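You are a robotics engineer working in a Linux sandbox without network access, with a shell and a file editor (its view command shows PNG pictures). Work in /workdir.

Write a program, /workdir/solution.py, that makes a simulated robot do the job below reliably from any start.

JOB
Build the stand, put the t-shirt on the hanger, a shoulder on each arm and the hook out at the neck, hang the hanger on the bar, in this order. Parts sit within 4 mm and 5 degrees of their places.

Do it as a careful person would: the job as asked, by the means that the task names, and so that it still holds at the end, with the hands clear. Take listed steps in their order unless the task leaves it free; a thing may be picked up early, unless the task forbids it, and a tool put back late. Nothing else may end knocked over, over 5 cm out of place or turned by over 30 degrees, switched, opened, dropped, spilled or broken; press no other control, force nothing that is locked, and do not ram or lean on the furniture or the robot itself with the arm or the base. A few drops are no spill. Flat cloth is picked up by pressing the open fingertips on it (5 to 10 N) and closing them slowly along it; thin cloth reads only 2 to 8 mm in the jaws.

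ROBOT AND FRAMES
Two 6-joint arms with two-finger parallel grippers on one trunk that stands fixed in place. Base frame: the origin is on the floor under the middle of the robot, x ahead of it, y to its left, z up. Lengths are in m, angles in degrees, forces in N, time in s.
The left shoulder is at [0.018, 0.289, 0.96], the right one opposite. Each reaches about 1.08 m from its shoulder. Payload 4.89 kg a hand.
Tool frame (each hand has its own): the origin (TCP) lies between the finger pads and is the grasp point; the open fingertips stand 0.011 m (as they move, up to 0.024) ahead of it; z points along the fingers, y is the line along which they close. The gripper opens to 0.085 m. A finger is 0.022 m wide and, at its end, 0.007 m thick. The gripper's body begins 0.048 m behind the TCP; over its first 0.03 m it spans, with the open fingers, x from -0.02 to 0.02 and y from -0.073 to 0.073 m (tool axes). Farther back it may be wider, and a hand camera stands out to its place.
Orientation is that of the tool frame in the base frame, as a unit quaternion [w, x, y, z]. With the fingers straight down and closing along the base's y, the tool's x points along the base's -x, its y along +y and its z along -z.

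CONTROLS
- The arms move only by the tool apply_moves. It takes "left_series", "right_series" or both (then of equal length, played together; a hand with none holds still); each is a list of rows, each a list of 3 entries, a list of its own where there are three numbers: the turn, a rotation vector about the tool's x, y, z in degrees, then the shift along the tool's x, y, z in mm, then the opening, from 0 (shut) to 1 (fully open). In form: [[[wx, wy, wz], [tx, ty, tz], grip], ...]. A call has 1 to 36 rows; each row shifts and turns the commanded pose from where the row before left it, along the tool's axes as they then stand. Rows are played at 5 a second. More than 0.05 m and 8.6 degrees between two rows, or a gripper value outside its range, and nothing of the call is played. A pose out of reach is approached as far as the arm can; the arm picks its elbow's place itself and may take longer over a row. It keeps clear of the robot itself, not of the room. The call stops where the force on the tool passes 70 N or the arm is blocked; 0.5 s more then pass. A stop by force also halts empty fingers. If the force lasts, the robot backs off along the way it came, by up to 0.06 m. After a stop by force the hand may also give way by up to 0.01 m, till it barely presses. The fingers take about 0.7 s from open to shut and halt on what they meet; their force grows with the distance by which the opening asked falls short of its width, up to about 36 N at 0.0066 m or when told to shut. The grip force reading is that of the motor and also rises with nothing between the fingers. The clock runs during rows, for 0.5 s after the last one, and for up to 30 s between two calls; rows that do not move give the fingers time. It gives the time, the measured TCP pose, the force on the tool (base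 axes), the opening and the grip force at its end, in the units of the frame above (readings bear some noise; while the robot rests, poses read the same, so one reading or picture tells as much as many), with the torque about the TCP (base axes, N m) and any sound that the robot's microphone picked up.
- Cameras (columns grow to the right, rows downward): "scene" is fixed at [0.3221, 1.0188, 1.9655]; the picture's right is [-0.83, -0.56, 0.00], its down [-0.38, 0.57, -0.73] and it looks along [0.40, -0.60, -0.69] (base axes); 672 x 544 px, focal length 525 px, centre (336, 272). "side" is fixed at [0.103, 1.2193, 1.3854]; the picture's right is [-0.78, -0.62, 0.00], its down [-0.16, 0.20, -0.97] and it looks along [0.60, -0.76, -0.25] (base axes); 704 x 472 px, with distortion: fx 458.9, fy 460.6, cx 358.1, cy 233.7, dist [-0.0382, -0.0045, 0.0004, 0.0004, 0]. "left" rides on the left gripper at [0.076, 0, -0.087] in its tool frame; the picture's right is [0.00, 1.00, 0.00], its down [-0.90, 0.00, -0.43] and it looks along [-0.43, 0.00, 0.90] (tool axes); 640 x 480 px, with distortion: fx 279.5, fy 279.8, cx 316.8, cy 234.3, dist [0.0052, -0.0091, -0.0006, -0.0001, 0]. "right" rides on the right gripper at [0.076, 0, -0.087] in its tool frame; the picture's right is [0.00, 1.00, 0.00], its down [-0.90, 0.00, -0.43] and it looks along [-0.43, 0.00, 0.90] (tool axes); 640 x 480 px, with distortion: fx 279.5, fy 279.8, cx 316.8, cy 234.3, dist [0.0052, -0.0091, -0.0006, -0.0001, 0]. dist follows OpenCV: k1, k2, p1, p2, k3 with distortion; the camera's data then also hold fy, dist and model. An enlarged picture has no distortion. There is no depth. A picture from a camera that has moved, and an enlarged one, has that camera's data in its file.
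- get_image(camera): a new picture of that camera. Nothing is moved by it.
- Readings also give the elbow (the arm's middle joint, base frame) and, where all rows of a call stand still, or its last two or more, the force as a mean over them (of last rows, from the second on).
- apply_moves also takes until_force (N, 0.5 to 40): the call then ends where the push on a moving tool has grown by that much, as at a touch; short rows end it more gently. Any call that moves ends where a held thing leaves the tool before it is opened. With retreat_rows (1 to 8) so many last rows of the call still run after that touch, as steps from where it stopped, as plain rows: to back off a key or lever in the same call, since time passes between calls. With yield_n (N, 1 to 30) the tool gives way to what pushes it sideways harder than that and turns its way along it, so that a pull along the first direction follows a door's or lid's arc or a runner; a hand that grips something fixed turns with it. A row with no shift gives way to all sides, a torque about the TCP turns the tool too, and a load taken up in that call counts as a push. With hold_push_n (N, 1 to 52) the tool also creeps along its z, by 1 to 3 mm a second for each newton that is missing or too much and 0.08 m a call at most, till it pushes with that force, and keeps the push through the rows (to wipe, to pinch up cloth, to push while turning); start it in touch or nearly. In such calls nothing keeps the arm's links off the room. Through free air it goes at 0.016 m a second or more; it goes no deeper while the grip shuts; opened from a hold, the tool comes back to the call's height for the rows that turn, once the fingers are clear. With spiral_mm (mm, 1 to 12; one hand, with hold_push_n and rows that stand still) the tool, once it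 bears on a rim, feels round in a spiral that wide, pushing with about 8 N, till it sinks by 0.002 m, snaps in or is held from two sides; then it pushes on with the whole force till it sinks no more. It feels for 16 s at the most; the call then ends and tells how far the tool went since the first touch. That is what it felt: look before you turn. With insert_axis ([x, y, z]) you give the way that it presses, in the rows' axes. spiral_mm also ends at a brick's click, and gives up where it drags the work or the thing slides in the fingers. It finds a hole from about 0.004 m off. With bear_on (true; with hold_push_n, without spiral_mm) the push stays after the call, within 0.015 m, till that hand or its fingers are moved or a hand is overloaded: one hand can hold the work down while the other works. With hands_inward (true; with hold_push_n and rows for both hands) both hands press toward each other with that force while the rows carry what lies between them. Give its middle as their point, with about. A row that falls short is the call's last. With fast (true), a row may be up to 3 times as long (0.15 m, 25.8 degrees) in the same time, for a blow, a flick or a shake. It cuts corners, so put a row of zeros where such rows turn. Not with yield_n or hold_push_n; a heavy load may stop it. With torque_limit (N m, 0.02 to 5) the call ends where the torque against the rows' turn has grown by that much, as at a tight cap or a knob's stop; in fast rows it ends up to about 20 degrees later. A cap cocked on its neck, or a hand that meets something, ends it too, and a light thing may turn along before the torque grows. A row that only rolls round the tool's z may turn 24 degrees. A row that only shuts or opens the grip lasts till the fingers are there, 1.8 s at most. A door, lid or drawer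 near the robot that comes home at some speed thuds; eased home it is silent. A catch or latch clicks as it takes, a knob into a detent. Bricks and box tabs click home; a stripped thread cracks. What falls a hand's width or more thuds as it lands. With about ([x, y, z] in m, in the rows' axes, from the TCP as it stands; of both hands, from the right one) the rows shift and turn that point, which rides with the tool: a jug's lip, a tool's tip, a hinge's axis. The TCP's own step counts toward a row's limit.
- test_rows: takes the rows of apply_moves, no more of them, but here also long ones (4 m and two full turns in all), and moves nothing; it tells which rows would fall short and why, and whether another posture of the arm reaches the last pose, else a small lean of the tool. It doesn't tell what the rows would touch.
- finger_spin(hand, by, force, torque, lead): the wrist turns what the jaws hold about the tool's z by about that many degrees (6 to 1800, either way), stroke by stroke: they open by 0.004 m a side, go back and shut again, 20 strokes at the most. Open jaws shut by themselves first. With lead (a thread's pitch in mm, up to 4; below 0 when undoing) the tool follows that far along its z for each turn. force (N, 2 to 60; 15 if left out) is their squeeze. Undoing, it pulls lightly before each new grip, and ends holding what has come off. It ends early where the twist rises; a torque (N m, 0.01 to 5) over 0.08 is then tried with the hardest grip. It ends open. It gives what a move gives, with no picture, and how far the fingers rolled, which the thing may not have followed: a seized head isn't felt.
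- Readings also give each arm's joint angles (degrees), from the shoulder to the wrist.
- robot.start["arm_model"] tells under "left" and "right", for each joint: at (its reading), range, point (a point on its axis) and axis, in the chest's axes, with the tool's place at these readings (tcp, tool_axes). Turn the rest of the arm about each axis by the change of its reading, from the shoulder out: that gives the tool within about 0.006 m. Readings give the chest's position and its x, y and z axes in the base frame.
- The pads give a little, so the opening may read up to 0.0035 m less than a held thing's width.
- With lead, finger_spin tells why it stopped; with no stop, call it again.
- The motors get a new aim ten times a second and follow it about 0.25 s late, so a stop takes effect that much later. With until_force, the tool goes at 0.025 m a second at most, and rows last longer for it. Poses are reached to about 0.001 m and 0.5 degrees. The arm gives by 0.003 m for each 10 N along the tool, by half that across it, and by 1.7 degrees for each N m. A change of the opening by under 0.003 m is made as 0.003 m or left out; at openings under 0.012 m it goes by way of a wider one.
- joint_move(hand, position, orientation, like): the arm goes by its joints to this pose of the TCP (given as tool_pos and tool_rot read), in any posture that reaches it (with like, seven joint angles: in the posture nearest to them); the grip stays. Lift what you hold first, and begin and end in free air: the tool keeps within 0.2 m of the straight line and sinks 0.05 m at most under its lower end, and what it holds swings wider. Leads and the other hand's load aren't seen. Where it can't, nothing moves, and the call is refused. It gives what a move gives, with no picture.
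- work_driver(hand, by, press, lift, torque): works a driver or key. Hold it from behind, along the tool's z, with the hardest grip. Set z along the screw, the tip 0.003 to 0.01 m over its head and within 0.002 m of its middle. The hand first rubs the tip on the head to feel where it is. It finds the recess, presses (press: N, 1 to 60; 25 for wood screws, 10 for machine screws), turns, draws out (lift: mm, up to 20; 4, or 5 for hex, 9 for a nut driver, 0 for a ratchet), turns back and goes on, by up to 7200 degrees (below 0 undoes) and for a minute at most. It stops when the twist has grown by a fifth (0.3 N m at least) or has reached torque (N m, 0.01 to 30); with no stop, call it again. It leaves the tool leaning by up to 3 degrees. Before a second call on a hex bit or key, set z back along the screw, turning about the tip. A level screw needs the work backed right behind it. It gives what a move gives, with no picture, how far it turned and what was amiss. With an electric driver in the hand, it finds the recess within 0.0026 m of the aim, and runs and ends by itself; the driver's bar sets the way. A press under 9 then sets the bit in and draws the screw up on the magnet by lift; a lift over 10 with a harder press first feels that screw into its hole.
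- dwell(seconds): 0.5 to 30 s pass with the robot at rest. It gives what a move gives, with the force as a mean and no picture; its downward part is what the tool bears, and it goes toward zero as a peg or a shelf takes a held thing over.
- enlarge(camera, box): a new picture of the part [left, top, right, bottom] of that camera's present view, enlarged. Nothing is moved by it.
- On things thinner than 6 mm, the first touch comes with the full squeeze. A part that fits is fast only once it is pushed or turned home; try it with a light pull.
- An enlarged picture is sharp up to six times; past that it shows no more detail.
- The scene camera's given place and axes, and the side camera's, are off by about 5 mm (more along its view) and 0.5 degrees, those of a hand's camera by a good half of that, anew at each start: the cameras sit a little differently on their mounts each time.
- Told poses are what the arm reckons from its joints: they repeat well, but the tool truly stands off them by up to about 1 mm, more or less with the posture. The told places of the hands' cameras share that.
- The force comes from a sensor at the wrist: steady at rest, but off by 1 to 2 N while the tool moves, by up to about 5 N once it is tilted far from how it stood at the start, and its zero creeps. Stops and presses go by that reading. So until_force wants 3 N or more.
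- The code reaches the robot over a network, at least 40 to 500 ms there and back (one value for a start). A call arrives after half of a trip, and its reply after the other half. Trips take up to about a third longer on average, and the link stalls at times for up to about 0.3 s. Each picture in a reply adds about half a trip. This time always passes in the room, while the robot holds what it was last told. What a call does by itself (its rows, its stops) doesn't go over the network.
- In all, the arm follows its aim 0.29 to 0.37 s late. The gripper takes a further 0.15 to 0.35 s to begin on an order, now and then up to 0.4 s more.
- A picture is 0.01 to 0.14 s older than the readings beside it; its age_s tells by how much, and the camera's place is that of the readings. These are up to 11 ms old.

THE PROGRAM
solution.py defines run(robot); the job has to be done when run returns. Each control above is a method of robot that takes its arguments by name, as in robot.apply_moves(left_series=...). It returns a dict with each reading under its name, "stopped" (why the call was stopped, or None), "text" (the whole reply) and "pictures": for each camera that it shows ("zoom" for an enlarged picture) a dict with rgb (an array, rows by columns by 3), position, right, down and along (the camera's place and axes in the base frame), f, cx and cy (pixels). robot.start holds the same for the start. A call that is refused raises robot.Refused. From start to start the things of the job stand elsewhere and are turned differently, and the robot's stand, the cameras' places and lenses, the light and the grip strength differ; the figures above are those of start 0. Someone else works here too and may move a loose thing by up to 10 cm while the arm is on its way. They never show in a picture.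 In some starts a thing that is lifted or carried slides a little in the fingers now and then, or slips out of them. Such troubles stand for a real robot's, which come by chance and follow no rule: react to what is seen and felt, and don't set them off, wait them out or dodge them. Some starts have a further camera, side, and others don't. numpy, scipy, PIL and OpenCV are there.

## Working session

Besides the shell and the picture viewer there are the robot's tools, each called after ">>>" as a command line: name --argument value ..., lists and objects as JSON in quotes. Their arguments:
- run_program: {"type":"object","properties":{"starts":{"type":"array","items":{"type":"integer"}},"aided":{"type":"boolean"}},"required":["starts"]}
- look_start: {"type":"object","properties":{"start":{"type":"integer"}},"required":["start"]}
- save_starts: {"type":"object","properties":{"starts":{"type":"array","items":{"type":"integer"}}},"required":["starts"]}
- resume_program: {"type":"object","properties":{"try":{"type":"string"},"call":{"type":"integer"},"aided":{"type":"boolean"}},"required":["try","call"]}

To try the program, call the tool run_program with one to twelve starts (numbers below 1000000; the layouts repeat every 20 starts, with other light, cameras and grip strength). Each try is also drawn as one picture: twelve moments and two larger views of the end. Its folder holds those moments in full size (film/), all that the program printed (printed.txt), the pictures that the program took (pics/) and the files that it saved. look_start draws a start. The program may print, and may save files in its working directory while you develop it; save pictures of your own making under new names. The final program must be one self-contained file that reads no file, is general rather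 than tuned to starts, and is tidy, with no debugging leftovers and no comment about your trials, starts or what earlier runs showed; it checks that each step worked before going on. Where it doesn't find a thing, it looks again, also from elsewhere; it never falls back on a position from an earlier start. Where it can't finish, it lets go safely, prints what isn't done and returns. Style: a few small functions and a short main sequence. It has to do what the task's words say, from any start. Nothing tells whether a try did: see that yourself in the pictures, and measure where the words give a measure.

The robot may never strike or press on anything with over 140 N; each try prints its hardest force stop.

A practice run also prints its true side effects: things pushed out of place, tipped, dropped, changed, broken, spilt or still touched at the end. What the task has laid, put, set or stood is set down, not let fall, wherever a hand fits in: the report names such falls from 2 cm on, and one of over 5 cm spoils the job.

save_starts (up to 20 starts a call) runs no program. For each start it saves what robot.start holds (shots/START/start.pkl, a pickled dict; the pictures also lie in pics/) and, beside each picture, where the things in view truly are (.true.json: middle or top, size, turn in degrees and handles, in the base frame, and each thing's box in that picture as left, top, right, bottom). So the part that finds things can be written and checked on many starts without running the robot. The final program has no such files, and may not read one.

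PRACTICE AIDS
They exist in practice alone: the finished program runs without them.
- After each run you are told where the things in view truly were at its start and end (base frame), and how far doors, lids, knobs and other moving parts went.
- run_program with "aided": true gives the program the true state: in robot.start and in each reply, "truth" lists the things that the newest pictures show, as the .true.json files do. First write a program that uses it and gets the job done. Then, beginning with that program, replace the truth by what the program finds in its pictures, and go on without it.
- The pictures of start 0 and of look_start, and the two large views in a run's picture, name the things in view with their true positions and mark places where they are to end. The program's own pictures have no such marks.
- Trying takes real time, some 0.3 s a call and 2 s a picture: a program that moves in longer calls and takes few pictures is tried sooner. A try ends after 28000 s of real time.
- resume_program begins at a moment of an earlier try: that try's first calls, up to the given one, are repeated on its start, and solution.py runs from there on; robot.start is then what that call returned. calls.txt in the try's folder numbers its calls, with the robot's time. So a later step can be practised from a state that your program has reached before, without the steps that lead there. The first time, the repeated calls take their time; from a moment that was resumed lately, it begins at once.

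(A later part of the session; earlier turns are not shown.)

```bash
cd /workdir && wc -l src/*.py exp/*.py && cat src/j_shirt.py
```

```text
   189 src/a_core.py
    65 src/b_kin.py
    77 src/c_cam.py
   135 src/d_plan.py
    76 src/e_parts.py
   215 src/f_see.py
   160 src/g_find.py
   167 src/h_hold.py
   328 src/i_stand.py
   152 src/j_shirt.py
   208 src/k_hanger.py
     2 exp/as0.py
   122 exp/as1.py
    72 exp/as2.py
   125 exp/common.py
    22 exp/dev.py
    40 exp/look1.py
     7 exp/r1.py
    30 exp/sh1.py
    61 exp/sh10.py
    91 exp/sh11.py
   116 exp/sh12.py
    82 exp/sh13.py
    74 exp/sh14.py
   108 exp/sh15.py
   118 exp/sh16.py
   106 exp/sh17.py
    17 exp/sh2.py
    38 exp/sh3.py
    43 exp/sh4.py
    28 exp/sh5.py
    28 exp/sh6.py
    48 exp/sh7.py
    70 exp/sh8.py
    23 exp/sh9.py
     8 exp/t1.py
  3251 total


# ---------------------------------------------------------------- spreading the shirt

SLEEVE_UP = tool([0.6, 0.24, 1.4], -20, 15, 28)
LIP = np.array([(-21, -26), (-8, -18), (0, 0), (11, 23)])  # the hanging neck's back edge, in mm to the right and down
FINGERTIP = 0.024
PAR = dict(deep=0.01, slide=0.04, height=0.05, lean=45, skew=-8, nose=0.023, side=0.045, above=0.014, reach=0.265, last=0.07, tug=0.015)


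def has_cloth(rig, hand):
    return 0.0011 < rig.gap(hand) < 0.012


def sleeve_in(pics, near):
    """The corner of the cloth that lies nearest to the left hand."""
    view = TopView(pics, [*near[:2], 0.733], (0.3, 0.3), 0.002)
    cloth = ndimage.binary_opening(ndimage.binary_closing(view.share['purple'] > 0.9, iterations=2), iterations=3)
    labels, count = ndimage.label(cloth)
    sizes = np.bincount(labels.ravel())[1:] * view.pixel ** 2
    if not count or sizes.max() < 0.012:
        raise Failed('the shirt is not in sight')
    heap = view.point(np.argwhere(labels == 1 + sizes.argmax())[:, ::-1])
    reach = heap @ heading(135)
    return heap[reach > reach.max() - 0.008].mean(0) + [-0.003, 0.009, 0]


def take_sleeve(rig):
    if not len(rig.fixed['shirt']):
        survey(rig)
    if not len(rig.fixed['shirt']):
        raise Failed('the shirt is not in sight')
    middle = rig.fixed['shirt'][:, :3].mean(0)
    rig.fixed['shirt'] = NOTHING
    spots = [middle + [-0.08, y, 0] for y in (0, 0.14)]
    tip = sleeve_in([look_at(rig, 'left', spot, 0.9, from_above('left', spot, 0.36)) for spot in spots], middle)
    T = tool([*tip[:2], TABLE + FINGERTIP], 135)
    travel(rig, 'right', neck_view(70)[0], 1)
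    travel(rig, 'left', shifted(T, 0.1 * Z), 0.6)
    rig.go('left', [shifted(T, 0.02 * Z), T], step=0.03)
    rig.jaws('left', 0, 1)
    if not has_cloth(rig, 'left'):
        let_go(rig, 'left', 0.15 * Z)
        raise Failed('the left hand missed the sleeve')


def hoist(rig, T, up=True):
    """Draws the sleeve up from the table at T till the shirt hangs free, or lets it down there."""
    way = [T, shifted(T, 0.256 * Z), tool(SLEEVE_UP[:3, 3] + 0.12 * Y, 45, 8), SLEEVE_UP]
    if rig.go('left', way[1:] if up else way[2::-1], step=0.048, swing=8.5, rest=8 * up) or not has_cloth(rig, 'left'):
        raise Failed('the sleeve slipped')


def neck_view(yaw):
    """The right hand's pose for a look along a heading, and where the neck should hang."""
    near = SLEEVE_UP[:3, 3] + [0, -0.05, -0.3]
    return sighting(near, 0.24, yaw, 80, 0, 15), near


def cloth_on(pic, grid):
    """Which points of a grid a picture shows as cloth, and how bright."""
    pixels = project(pic, grid)
    r, g, b = np.moveaxis(cv2.GaussianBlur(sample(pic['rgb'].astype(np.float32), pixels), (0, 0), 1), -1, 0)
    return (r > 1.35 * g) & (b > 0.88 * g - 3) & (sample(pic['clear'], pixels) > 0.99), r


def lip_in(pic, near):
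    """How well a picture shows the back edge of the neck's dark opening, and a point on the line of sight to it."""
    down, right = np.mgrid[-70:70, -100:100][..., None] / 1000
    grid = near + right * unit(np.cross(near - pic['position'], Z)) - down * Z
    cloth, red = cloth_on(pic, grid)
    dark = cloth * np.log(np.clip(np.median(np.r_[red[cloth], 1]) / (red + 1), 1, 4)).astype(np.float32)
    scores = np.zeros(red.shape)
    for lip in (LIP * [width, 1] for width in (0.7, 0.9, 1.1)):
        score = 1
        for a, b, weight in zip(lip, lip[1:], (0.5, 0.25, 0.25)):
            out = unit([b[1] - a[1], a[0] - b[0]])
            inside, outside = (cv2.line(np.zeros((81, 81), np.float32), *np.round([a, b] + shift * out + 40).astype(int).tolist(), 1, width)
                               for shift, width in ((-6, 8), (4, 4)))
            score *= np.maximum(cv2.filter2D(dark, -1, inside / inside.sum() - outside / outside.sum()), 0) ** weight
        scores = np.maximum(scores, score)
    return scores.max(), grid.reshape(-1, 3)[scores.argmax()]


def find_neck(rig):
    """The middle of the collar's back edge, with x pointing away from under the sleeve; None if a fold hides it."""
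    pics, lips = [], []
    for yaw in (70, 40):
        T, near = neck_view(yaw)
        if angle_between(rig.pose('right'), T) > 2:
            rig.go('right', T, step=0.048, grips={'right': 1})
        pics.append(rig.picture('right'))
        lips.append(lip_in(pics[-1], near))
    scores, points = zip(*lips)
    lip = crossing(pics, points)
    out = lip - SLEEVE_UP[:3, 3] - [0.002, 0.008, -0.312]
    if min(scores) > 0.5 and abs(out[2]) < 0.03 and 0.02 < np.linalg.norm(out) < 0.09:
        return frame(lip, turn(Z, yaw_of(out) - 5)) @ frame([0.008, -0.005, -0.004])
    return None


def pinch_collar(rig, neck):
    """Puts one finger into the neck, slides it down toward the shoulder seam and shuts the jaws on the collar's back."""
    T = neck @ tool(PAR['deep'] * heading(132), 132, 90, -25)
    rig.go('right', [T @ frame(-0.09 * Z), T @ frame(-0.05 * Z)], step=0.048, grips={'right': 0.27})
    rig.go('right', [T, T @ frame(-0.012 * Y), T @ frame([PAR['slide'], -0.013, -0.003])], step=0.015)
    rig.jaws('right', 0, 1)
    moment(rig, 'd')
    if not has_cloth(rig, 'right'):
        let_go(rig, 'right', -0.12 * rig.pose('right')[:3, 2])
        raise Failed('the right hand missed the collar')


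def bench(rig):
    """Where the collar is laid down: x runs toward the hem, y toward the sleeve that the left hand holds."""
    left, right = (rig.sockets[hand] for hand in HANDS)
    return frame([(left[0] + right[0]) / 2 - 0.3, 0.02, TABLE], turn(Z, yaw_of(left - right) - 90 + PAR['skew']))


def collar_up(rig):
    return bench(rig) @ tool([0, 0, PAR['height'] + FINGERTIP], 90, PAR['lean'])


def lay_down(rig):
    """Lays the shirt on its front, with the neck toward the robot, and lets go of the sleeve."""
    span = np.linalg.norm((rig.pose('left') - rig.pose('right'))[:3, 3]) - 0.012
    wide, W = np.sqrt(span ** 2 - 0.1 ** 2) - 0.01, bench(rig)
    way = [(0.155, 0.52, 0), (0.19, 0.36, 0), (0.185, 0.245, 0), (0.09, 0.11 + PAR['height'], 0.4), (0, PAR['height'], 1)]
    left = [W @ tool([x + 0.1 * f, wide, FINGERTIP + max(z - 0.1 * (1 - f), 0.03)], -25, 30, 30 - 60 * f) for x, z, f in way]
    right = [W @ tool([x, 0, FINGERTIP + z], 70 + 20 * f, 45 - 15 * f) for x, z, f in way]
    rig.move(step=0.048, swing=8.5, rest=3, left=[shifted(blend(rig.pose('left'), left[0], 0.4), [0, 0.04, 0.03]), left[0]],
             right=[blend(rig.pose('right'), right[0], 0.5), right[0]])
    rig.move(step=0.03, left=left[1:] + left[-1:], right=right[1:] + [collar_up(rig)])
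    if not has_cloth(rig, 'right'):
        rig.go('right', shifted(rig.pose('right'), [0, -0.15, 0.15]))
        raise Failed('the collar slipped')
    rig.jaws('left', 0.6, 1)
    rig.go('left', shifted(left[-1], [-0.03, 0.04, 0.1]), step=0.048)


def open_neck(rig, attempt):
    """Gets the shirt to lie on its front, with the back of its collar held up by the right hand."""
    if not has_cloth(rig, 'left'):
        take_sleeve(rig)
    if rig.pose('left')[2, 3] < 1:
        hoist(rig, rig.pose('left'))
    neck = find_neck(rig)
    if neck is None:
        hoist(rig, tool([bench(rig)[0, 3], 0.55, TABLE + 0.05], 135), up=False)
        raise Failed('the neck is hidden')
    pinch_collar(rig, neck)
    lay_down(rig)
```

```bash
cd /workdir && cat src/k_hanger.py
```

```text
# ---------------------------------------------------------------- putting the shirt on the hanger

HOOK_BACK = np.array([-0.022, 0, 0.042])
STRETCH_GIVE = 0.0006  # how far the two hands together give for each N between them


def stem_grip(lean=0):
    """The pads are a little wider than the stem is long, so they sit on it askew."""
    along = turn(X, -lean) @ -Y
    return frame(0 * Z, turn(Y, -5)) @ aim(0.001 * Z - 0.006 * along, along, Z)


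def stem_grips(rig, part):
    """(ease, pose, grip); the jaws may come down a little turned, and then turn the hanger to that pose."""
    room = Room(rig, 'left', gap=0.03, without=[part])
    for lean, twist in product(range(0, 41, 2), (5, 2, 8, -1, 11, -4, 14)):
        P, G = part.pose @ frame(0 * Z, turn(Y, twist)), stem_grip(lean)
        q = joints_for('left', shifted(P @ G, 0.09 * Z))
        yield min(3.5 * room.ease(P @ G, shifted(P @ G, 0.09 * Z)), 0 if q is None else (q[2] - 12) / 12), P, G


def square_grip(rig):
    """Leans the hook on the table, which turns the hanger in the jaws till it stands square to the fingers."""
    T = frame([bench(rig)[0, 3], 0.55, TABLE + 0.023], turn(Z, 90) @ turn(X, 106)) @ stem_grip()
    travel(rig, 'left', shifted(T, 0.07 * Z))
    rig.go('left', [T, T, shifted(T, 0.04 * Z)], step=0.01)
    rig.held['left'] = Part('hanger', np.linalg.inv(stem_grip()))


def fetch_hanger(rig, attempt):
    """Takes the hanger by its stem in the left hand."""
    part = next((p for p in rig.loose if p.kind == 'hanger'), None)
    if not part:
        raise Failed('the hanger is not in sight')
    spot = placed(part.pose, -0.04 * Z)
    pic = look_at(rig, 'left', spot, 0.6, from_above('left', spot, 0.36))
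    score, P = edge_fit(pic, part.pose, SOLIDS['hanger'], [0.02 * X, 0.02 * Y], [6 * Z])
    rig.loose[rig.loose.index(part)] = part = Part('hanger', P)
    ease, *plan = easiest(stem_grips(rig, part))
    if score < 0.3 or not ease:
        raise Failed('the hanger is not to be had where it was seen')
    pick(rig, 'left', part, *plan)
    square_grip(rig)


def holding(rig, hand, H):
    return H @ np.linalg.inv(rig.held[hand].pose)


def lead(rig, stances, **how):
    """Moves the hanger and the pinched collar through pairs of poses."""
    stop = rig.move(left=[holding(rig, 'left', H) for H, _ in stances], right=[T for _, T in stances], **how)
    if stop or not has_cloth(rig, 'right') or not holds(rig, 'left'):
        raise Failed(f'the collar does not follow: {stop}')


def level_hanger(rig, x, y, z, yaw):
    """The hanger lying level with its first tip at a point of the bench, pointing along `yaw`."""
    return bench(rig) @ frame([x, y, z], turn(Z, yaw + 180) @ turn(X, 90)) @ frame([0.184, 0, 0.104])


def stance(H, x, z, above, yaw, lean=52):
    """The hanger's pose, and the right hand's over its point (x, z), at `yaw` to the way in which the first arm points."""
    return H, tool(placed(H, [x, above, z]), yaw_of(-H[:3, 0]) + yaw, lean)


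def thread_way(rig):
    T, side, low = collar_up(rig), PAR['side'], PAR['nose']
    return [(level_hanger(rig, -0.06, side - 0.01, low, 30), T), (level_hanger(rig, 0.03, side + 0.005, low, 30), T),
            (level_hanger(rig, 0.085, 0.09, 0.03, 45), shifted(T, 0.03 * X)),
            stance(level_hanger(rig, 0.105, 0.17, 0.03, 62), -0.03, -0.13, 0.04, 30),
            stance(level_hanger(rig, 0.12, 0.26, 0.03, 75), 0.06, -0.125, 0.036, 18)]


def raised_hanger(rig):
    return level_hanger(rig, 0.12, 0.26, 0.075, 75)


def tension(rig):
    """How hard the collar pulls at the hanger."""
    return np.linalg.norm(rig.force('left')[:2])


def thread(rig, attempt):
    """Pushes the hanger's first arm through the neck into the sleeve, and draws the collar taut along the second."""
    way, H = thread_way(rig), raised_hanger(rig)
    taut = [stance(H, 0.11, -0.118, 0.033, 15), stance(H, 0.16, -0.118, 0.033, 8), stance(H, 0.162, -0.16, 0.027, -15)]
    travel(rig, 'left', shifted(holding(rig, 'left', way[0][0]), 0.03 * Z))
    lead(rig, way[:1])
    moment(rig, 'e')
    lead(rig, way[1:] + taut, step=0.02)
    moment(rig, 'i')
    if tension(rig) < 7:
        lead(rig, (way + taut)[::-1], step=0.03)
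        raise Failed('the hanger did not go into the neck')


def stretch(rig, attempt):
    """Carries the taut collar round the end of the second arm, on a circle about the stem so that no finger touches the wire."""
    H, radius = raised_hanger(rig), PAR['reach'] - 0.003 * attempt - STRETCH_GIVE * tension(rig)
    first = yaw_of((np.linalg.inv(H) @ rig.pose('right'))[::2, 3])
    way = [stance(H, *(radius - 0.003 * max(angle + 21, 0)) * heading(angle)[:2], PAR['above'] + 0.004 * attempt, -87.6 - angle)
           for angle in np.linspace(min(first, -22), -11, 10)]
    lead(rig, way + [stance(H, 0.17, -0.03, 0.02, -75)], step=0.018, swing=7)
    moment(rig, 'l')


def release_collar(rig):
    H = raised_hanger(rig)
    lead(rig, [stance(H, 0.14, -0.03, 0.03, -70), stance(H, PAR['last'], -0.025, 0.03, -40, 54)], step=0.02)
    moment(rig, 'p')
    rig.jaws('right', 0.2, 1)
    rig.go('right', shifted(rig.pose('right') @ frame(-0.07 * Z), 0.03 * H[:3, 0]), step=0.03)


def dress(rig):
    for step, times in ((open_neck, 6), (fetch_hanger, 3), (thread, 3), (stretch, 4)):
        retry(rig, step, times)
    release_collar(rig)


# ---------------------------------------------------------------- hanging it up

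def pass_hanger(rig):
    """Lifts the dressed hanger and passes it to the right hand, which takes the hook's back between its flat pads."""
    start = held_pose(rig, 'left')
    x, yaw = bench(rig)[0, 3], yaw_of(-start[:3, 0]) - 180
    way = [frame([x, 0.1 - 0.1 * f, z], turn(Z, yaw + f * (20 - yaw)) @ turn(X, tilt)) for z, f, tilt in ((0.92, 0.1, 70), (1.15, 0.5, 55), (1.3, 1, 50))]
    along = turn(Y, 20) @ X
    T = way[-1] @ aim(HOOK_BACK - 0.011 * along, along, -Z)
    rig.move(step=0.048, swing=8.5, left=[holding(rig, 'left', H) for H in way],
             right=[tool([0.58, -0.25, 1], 35, 45), tool([0.5, -0.25, 1.3], 20, 65), shifted(T @ frame(-0.07 * Z), [0, -0.03, 0.02])])
    moment(rig, 'q')
    take_over(rig, 'right', T)
    let_go(rig, 'left', -0.1 * rig.pose('left')[:3, 2])


def measure_hook(rig):
    """Finds how the hanger has slid and turned in the right hand."""
    P = held_pose(rig, 'right') @ frame(HOOK_BACK)
    x, y, z = P[:3, :3].T
    hook = [(a - HOOK_BACK, b - HOOK_BACK, r) for a, b, r in SOLIDS['hanger'][-9:]]
    score, P = edge_fit(zoom_on(rig, 'left', placed(P, 0.02 * X), 0.14), P, hook, [0.005 * x, 0.006 * z], [15 * y])
    if score > 0.3:
        rig.held['right'] = Part('hanger', np.linalg.inv(rig.pose('right')) @ P @ frame(-HOOK_BACK))


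def neck_offset(pic, H):
    """How far along the hanger the neck sits from its hook, judged by the bare wire on either side of the stem."""
    down, along = np.mgrid[-30:30, -85:86] / 500
    wire = np.interp(abs(along), *np.transpose(HANGER_ARM[:3]))
    cloth = ndimage.binary_opening(cloth_on(pic, placed(H, np.stack([along, 0 * along, wire - down], -1)))[0], np.ones((7, 3)))
    first, second = cloth[30, 85::-1], cloth[30, 85:]
    if min(cloth[35:, :15].mean(), cloth[35:, -15:].mean()) < 0.8 or not (first.any() and second.any()):
        raise Failed('the shirt does not sit on both arms of the hanger')
    return 0.0014 * (second.argmax() - first.argmax())


def centre_shirt(rig):
    """Holds the hanger upright and draws the near sleeve out till the neck sits evenly round the hook."""
    H = frame([bench(rig)[0, 3], -0.17, 1.4], turn(Z, -5))
    view = sighting(H[:3, 3] - 0.06 * Z, 0.33, -65, 82, 0, 22)
    rig.move(right=holding(rig, 'right', H), left=view, step=0.048, swing=8.5, rest=2, grips={'left': 1})
    for pulls in range(5):
        measure_hook(rig)
        H = held_pose(rig, 'right')
        off = neck_offset(rig.picture('left'), H)
        moment(rig, f'z{pulls}')
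        if off < 0.015 or pulls == 4:
            break
        T = H @ tool([-0.195 - 0.5 * max(0.06 - off, 0), 0, -0.165], -38, 70)
        rig.go('left', [shifted(T @ frame(-0.13 * Z), 0.06 * Y), T @ frame(-0.09 * Z), T], step=0.04)
        rig.jaws('left', 0, 1)
        T = shifted(T, (off + PAR['tug']) * H[:3, :3] @ [-0.94, 0, -0.34])
        rig.go('left', T, step=0.012)
        moment(rig, f'y{pulls}')
        rig.jaws('left', 1, 1)
        rig.go('left', [shifted(T @ frame(-0.06 * Z), 0.06 * Y), view], step=0.048)


def measure_rail(rig):
    """The pose of the bar's middle, with y along it."""
    left, right = (on_post(rig, hand, BAR_HEIGHT) for hand in HANDS)
    B = frame((left + right) / 2, turn(Z, yaw_of(left - right) - 90))
    pic = look_at(rig, 'left', B[:3, 3], 0.3, [(distance, yaw, lean, 0, 25) for lean in (125, 115) for distance in (0.3, 0.42, 0.55) for yaw in (-25, -35, -45, -55)])
    score, B = edge_fit(pic, B, [rod([0, y, 0], [0, y + 0.05, 0], 0.008) for y in (-0.1, -0.05, 0, 0.05)], [0.05 * B[:3, 0]], [6 * Z])
    if score < 0.2:
        raise Failed('the bar is not seen where it should be')
    return B


def hanging_way(P):
    """The hanger's poses as its hook goes over a point of the bar."""
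    return [P @ frame(0 * Z, turn(Y, -tilt)) @ frame(-np.array([x, 0, z])) for x, z, tilt in
            ((0.26, 0.02, 0), (0.06, 0.02, 10), (0.018, 0.025, 10), (0.006, 0.04, 10), (0.002, 0.054, 8), (-0.001, 0.063, 6))]


def hang_up(rig, B):
    room = Room(rig, 'right', load=NOTHING, beside=NOTHING, without=['bar'])
    spots = (B @ frame(-off * Y, turn(Z, yaw)) for off in np.arange(0, 0.11, 0.02) for yaw in (15, 25, 5))
    way = hanging_way(choose(spots, lambda P: room.ease(*(holding(rig, 'right', H) for H in hanging_way(P))), 'the bar is out of reach'))
    rig.go('right', [holding(rig, 'right', H) for H in way[:2]], step=0.03)
    moment(rig, 's')
    rig.go('right', [holding(rig, 'right', H) for H in way[2:]], step=0.008)
    moment(rig, 't')
    let_go(rig, 'right', -0.12 * rig.pose('right')[:3, 2])
```

```bash
cd /workdir && cat exp/dev.py exp/sh17.py; cat /tmp/v.py; cat dev/necks.py
```

```text
import time, json
np.set_printoptions(precision=4, suppress=True, linewidth=200)
def truth(rig,name): return [t for t in rig.now.get('truth',[]) if t['name']==name]
def note(rig,m):
    with open('log.txt','a') as f: f.write(f"[{time.strftime('%H:%M:%S')} t={rig.now['clock']}] {m}\n")
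def keep(rig,name,pic):
    cv2.imwrite(name+'.png',np.ascontiguousarray(pic['rgb'][...,::-1]))
    d={k:(np.asarray(v).tolist() if not isinstance(v,str) else v) for k,v in pic.items() if k not in ('rgb','clear')}
    d['tools']=[rig.pose(h).tolist() for h in HANDS]; d['truth']=rig.now.get('truth'); d['gaps']=[rig.gap(h) for h in HANDS]; d['held']=rig.held['left'] and rig.held['left'].pose.tolist()
    json.dump(d,open(name+'.json','w'))
def layout(rig):
    b=[t for t in rig.robot.start['truth'] if t['name']=='rail base'][0]['centre']
    L=[(.857,.092),(.846,-.191),(.882,-.073),(.856,.036),(.903,.053),(.908,-.017),(.947,-.068),(.906,-.087),(.899,-.039),(.915,-.058),(.913,-.038),(.901,-.022),(.888,.003),(.927,-.067),(.897,.083),(.926,-.033),(.915,.01),(.91,-.022),(.916,-.052),(.939,-.061)]
    return int(np.argmin(np.linalg.norm(np.array(L)-b[:2],axis=1)))
EDGE=[.464,.468,.568,.528,.52,.524,.568,.552,.528,.572,.508,.528,.536,.56,.524,.524,.512,.524,.512,.57]
def looking(target, distance, yaw, lean, roll=0, up=0):
    """tool pose whose camera has the target `up` degrees above its axis"""
    T=tool([0,0,0],yaw,lean,roll); a=np.radians(25.5+up)
    T[:3,3]=np.array(target)-T[:3,:3]@(LENS+distance*np.array([-np.sin(a),0,np.cos(a)]))
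    return T
import os,glob
T0=time.time(); CAP=56*60; TAG=['']
class Late(Exception): pass
def shirt(rig): return (truth(rig,'t-shirt') or [None])[0]
def tell(rig,m):
    s=shirt(rig); h=truth(rig,'hanger'); extra=''; T=rig.pose('right'); hand='left' if rig.held['left'] else 'right'
    if rig.held[hand]:
        H=held_pose(rig,hand); R=H[:3,:3]
        extra=f" tcp [{mm((T[:3,3]-H[:3,3])@R)}] FL {rig.force('left')@R} TL {rig.torque('left')@R}"
        if h: extra+=f" hanger [{mm((h[0]['centre']-placed(H,MID['hanger']))@R)}] tilt {h[0]['tilt']} dyaw {wrap(h[0]['yaw']-yaw_of(-R[:,0])):.0f}"
        if s: extra+=f" neckH [{mm((s['neck']-H[:3,3])@R)}] sl {[mm((c-H[:3,3])@R) for c in np.array(s['own_corners'][2:])]}"
    elif s: extra=f" sl {[mm(c-T[:3,3]) for c in np.array(s['own_corners'])]}"
    with np.printoptions(precision=2): note(rig,f"{TAG[0]}{m} gaps {rig.gap('left')} {rig.gap('right')} F {rig.force('right')} neckR [{s and mm((s['neck']-T[:3,3])@T[:3,:3])}]{extra}")
def moment(rig,name):
    if name in 'deilp': keep(rig,TAG[0]+name+'_right',rig.picture('right'))
    if name[0] in 'izyt': keep(rig,TAG[0]+name+'_left',rig.picture('left'))
    if name[0] in 'iqys': keep(rig,TAG[0]+name+'_scene',zoom_on(rig,'scene',rig.pose('right')[:3,3]+[0.03,0.08,-0.08],0.7))
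    tell(rig,name)
    if name=='i' and tension(rig)<7: TAG[0]+='r'
    if time.time()-T0>CAP: raise Late
_si=sleeve_in
def sleeve_in(pics,near):
    rig=RIG[0]; p=np.array(shirt(rig)['corners'][0])
    for k,q in enumerate(pics): keep(rig,f'heap{k}',q)
    try: tip=_si(pics,near)
    except Exception as e: note(rig,f'sleeve {e!r}'); return p
    note(rig,f'sleeve err [{mm(tip-p)}]')
    return tip if np.linalg.norm((tip-p)[:2])<0.003 else p
_li=lip_in
def lip_in(pic,near):
    rig=RIG[0]; keep(rig,f"neck{rig.now['clock']:.0f}",pic)
    if 'DRY' in globals(): return 0,near+rig.random.normal(size=3)*0.01
    s,p=_li(pic,near); FITS.append(f'{s:.2f}'); return s,p
_fn=find_neck
def find_neck(rig):
    m=_fn(rig)
    if 'DRY' in globals(): return None if PAR.pop('relay',0) else frame(SLEEVE_UP[:3,3]+[0,-0.052,-0.316],turn(Z,-90))
    N=np.array(shirt(rig)['neck']); az=yaw_of(N-SLEEVE_UP[:3,3]-[0.002,0.008,0]); R=turn(Z,az)
    note(rig,f"neck az {az:.0f} at [{mm((N-SLEEVE_UP[:3,3])@R)}] err "+('none' if m is None else f"[{mm((m[:3,3]-N)@R)}] {yaw_of(m[:3,0])-az:.0f}"))
    return None if PAR.pop('relay',0) else m
_mh=measure_hook
def measure_hook(rig):
    a=rig.held['right'].pose; _mh(rig); D=np.linalg.inv(a)@rig.held['right'].pose
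    FITS.append(f"measured [{mm(D[:3,3],1)}] {np.degrees(Rotation.from_matrix(D[:3,:3]).as_rotvec())[1]:.1f}")
_no=neck_offset
def neck_offset(pic,H):
    r=_no(pic,H) if 'DRY' not in globals() else RIG[0].random.choice([0.07,0.07,0]); FITS.append(f'off {r:.3f}'); return r
_sq=square_grip
def square_grip(rig): FITS.append(f"lean {np.degrees(np.arcsin(rig.held['left'].pose[2,2])):.0f}"); _sq(rig)
_ld=lay_down
def lay_down(rig):
    _ld(rig); rig.go('left',sighting(placed(bench(rig),[0.02,0.05,0.03]),0.2,-25,78,0,25),step=0.048,swing=8.5,grips={'left':1}); show(rig,'mouth')
def virtual_stand(rig):
    for h in HANDS: raise_post(rig,h,1.462); rig.fixed[h,'hook']=chain(on_post(rig,h,1.12),on_post(rig,h,1.12)+0.06*SIDE[h]*Y,0.012)
    rig.fixed['bar'] = chain(*(on_post(rig, h, BAR_HEIGHT) for h in HANDS), 0.02)
def clear_table(rig,edge):
    ts=rig.robot.start['truth']; ys=[t['centre'][1] for t in ts if t['name']=='t-shirt'][0]
    for h in HANDS: park(rig,h)
    for h in HANDS:
        for t in ts:
            c=np.array(t['centre'])
            if t['name'] in ('tube joiner','side hook','post head','end knob') and -0.3<c[1]<ys-0.14 and h==HANDS[int(c[1]<0)]:
                T=tool([c[0],c[1],0.87],wrap(t['yaw'],180) if t['name']=='side hook' else 0)
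                rig.go(h,T,grips={h:0.6},step=0.048,swing=8.5); rig.go(h,shifted(T,(max(c[2],0.747)-0.87)*Z),step=0.02); rig.jaws(h,0,1)
                rig.go(h,[T,tool([edge-0.09,c[1],0.87],0)],step=0.048,swing=8.5); rig.jaws(h,0.55,1)
        rig.go(h,tool([0.5,0.5*SIDE[h],1.12],0,20),step=0.048)
VARIANTS={1:dict(above=0.01),
 10:{},
 11:dict(above=0.018,reach=0.262),
 16:dict(height=0.045),
 5:dict(height=0.055,reach=0.267),
 12:dict(above=0.018,tug=0.025),
 13:dict(reach=0.26),
 2:dict(tug=0.005),
 18:dict(above=0.01,slide=0.045),
 7:dict(side=0.035,relay=1),
 14:dict(side=0.055,relay=1),
 3:dict(slide=0.035)}
def show(rig,name):
    keep(rig,name+'_left',rig.picture('left')); tell(rig,name)
    if time.time()-T0>CAP: raise Late
def true_hanger(rig):
    t=(truth(rig,'hanger') or [t for t in rig.robot.start['truth'] if t['name']=='hanger'])[0]
    H=frame(np.r_[t['centre'][:2],HANGER_HEIGHT]+0.024*heading(t['yaw']+90),turn(Z,t['yaw']+180)@turn(X,90))
    seen=[p for p in rig.loose if p.kind=='hanger']
    if not seen or np.linalg.norm((seen[0].pose-H)[:3,3])>0.015 or angle_between(seen[0].pose,H)>5:
        note(rig,f"hanger seen {[(p.score,(p.pose-H)[:3,3],angle_between(p.pose,H)) for p in seen]}"); rig.loose=[p for p in rig.loose if p.kind!='hanger']+[Part('hanger',H)]
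def shirt_test(rig,n):
    PAR.update(VARIANTS.get(n,{})); note(rig,str(VARIANTS.get(n)))
    for h in HANDS: calibrate(rig,h)
    clear_table(rig,EDGE[n]); survey(rig); virtual_stand(rig); rig.loose=[p for p in rig.loose if p.kind=='hanger']
    true_hanger(rig)
    dress(rig); pass_hanger(rig); centre_shirt(rig)
    if 'DRY' in globals(): hang_up(rig,measure_rail(rig))
def hang_test(rig):
    rig.sockets={'left':np.array([.927,.133,.782]),'right':np.array([.927,-.267,.782])}; S=SLEEVE_UP
    rig.play({'left':[shifted(S,z*Z) for z in (0.06,0.06,-0.08,-0.08,0.06,0.06,-0.08,-0.08,0.06,0.06)]+[S]*8},fast=True); FITS.append('shake'); find_neck(rig)
    rig.play({'left':[frame(S[:3,3],turn(Z,a)@S[:3,:3]) for a in (25,50,75,75,50,25,0,-25,-50,-50,-25)]+[S]*8},fast=True); FITS.append('twist'); find_neck(rig)
    for yaw,y in ((135,0.55),(0,0.62)):
        hoist(rig,tool([bench(rig)[0,3],y,TABLE+0.05],yaw),False); keep(rig,f'low{yaw}',rig.picture('right')); hoist(rig,rig.pose('left')); FITS.append(f'relay {yaw}'); find_neck(rig)
def run(robot):
    rig=Rig(robot)
    if rig.now['clock']>1: return hang_test(rig)
    n=layout(rig)
    try: assembly_test(rig) if n not in VARIANTS and 'DRY' not in globals() else shirt_test(rig,n)
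    except (Failed,Late) as e: print('GAVE UP',repr(e))
exec(open('/workdir/dev/necks.py').read())
SLANTS=np.arange(-15,46,10)
def slit_in(pic, middle, spots, half=12):
    across = unit(np.cross(middle - pic['position'], Z))
    down, right = np.mgrid[-half:half+1, -130:130][..., None] / 1000
    darks = []
    for slant in SLANTS:
        cloth, red = cloth_on(pic, middle + (right + np.tan(np.radians(slant)) * down) * across - down * Z)
        darks.append((cloth * np.log(np.clip(np.median(np.r_[red[cloth], 1]) / (red + 1), 1, 4))).mean(0))
    edges = ndimage.correlate1d(darks, [0.15, 0.2, 0.3, 0.35, 0, -0.45, -0.35, -0.2, 0])
    widths = ndimage.correlate1d(np.clip(np.array(darks) / 0.3 - 1, 0, 1), [0.001] * 28 + [0] * 27)
    toward = spots - pic['position']; ahead = middle - pic['position']
    at = np.clip(np.round(130 + 1000 * (toward @ across) * (ahead @ ahead) / (toward @ ahead)), 0, 259).astype(int)
    best = edges.argmax(0)[at]
    return edges[best, at], widths[best, at], SLANTS[best]
for name,fs in neck_sets():
    if name.split('/')[1] in ('111.3','111.4','111.5','114.2','114.3','114.4','114.5','127.4','127.5'): continue
    ps=[loadrun(f) for f in fs]; N=np.array(tr(ps[1],'t-shirt')[0]['neck']); N0=np.array(tr(ps[0],'t-shirt')[0]['neck'])
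    axis=ps[0]['tools'][0][:3,3]+[0.002,0.008,-0.317]
    spots=axis+np.mgrid[-100:101,-100:101,:1].reshape(3,-1).T/1000
    r=np.array([slit_in(p,axis-0.055*Y,spots) for p in ps]); k=r[:,0].sum(0).argmax(); R=turn(Z,50)
    print(name,'az',round(yaw_of(N-axis)),'err f,l,z',((spots[k]-N)@R*1000).round(),'swing',((N-N0)@R*1000).round(),'edge',r[:,0,k].round(2),'w',(r[:,1,k]*1000).round(),'slant',r[:,2,k])
exec(open('/workdir/dev/lib.py').read())
import re
def neck_sets(runs=('026','028')):
    out=[]
    for r in runs:
        for d in sorted(glob.glob(f'/workdir/runs/{r}_start*')):
            fs=sorted(glob.glob(d+'/neck*.png'),key=lambda f:int(re.findall(r'neck(\d+)',f)[0]))
            for k in range(0,len(fs)-1,2): out.append((os.path.basename(d).replace('_start','/')+f'.{k//2}',fs[k:k+2]))
    return out
def patch(p,N,w=60,h=70,s=2.0):
    down, right = np.mgrid[-h:h:1/s, -w:w:1/s][..., None] / 1000
    grid = N + right * unit(np.cross(N - p['position'], Z)) - down * Z
    uv=project(p,grid).astype(np.float32); im=cv2.remap(p['rgb'],uv[...,0],uv[...,1],cv2.INTER_CUBIC)
    im=(255*np.clip(im/170.,0,1)**0.6).astype(np.uint8).copy(); cv2.circle(im,(int(w*s),int(h*s)),2,(0,255,0),-1); return im
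```

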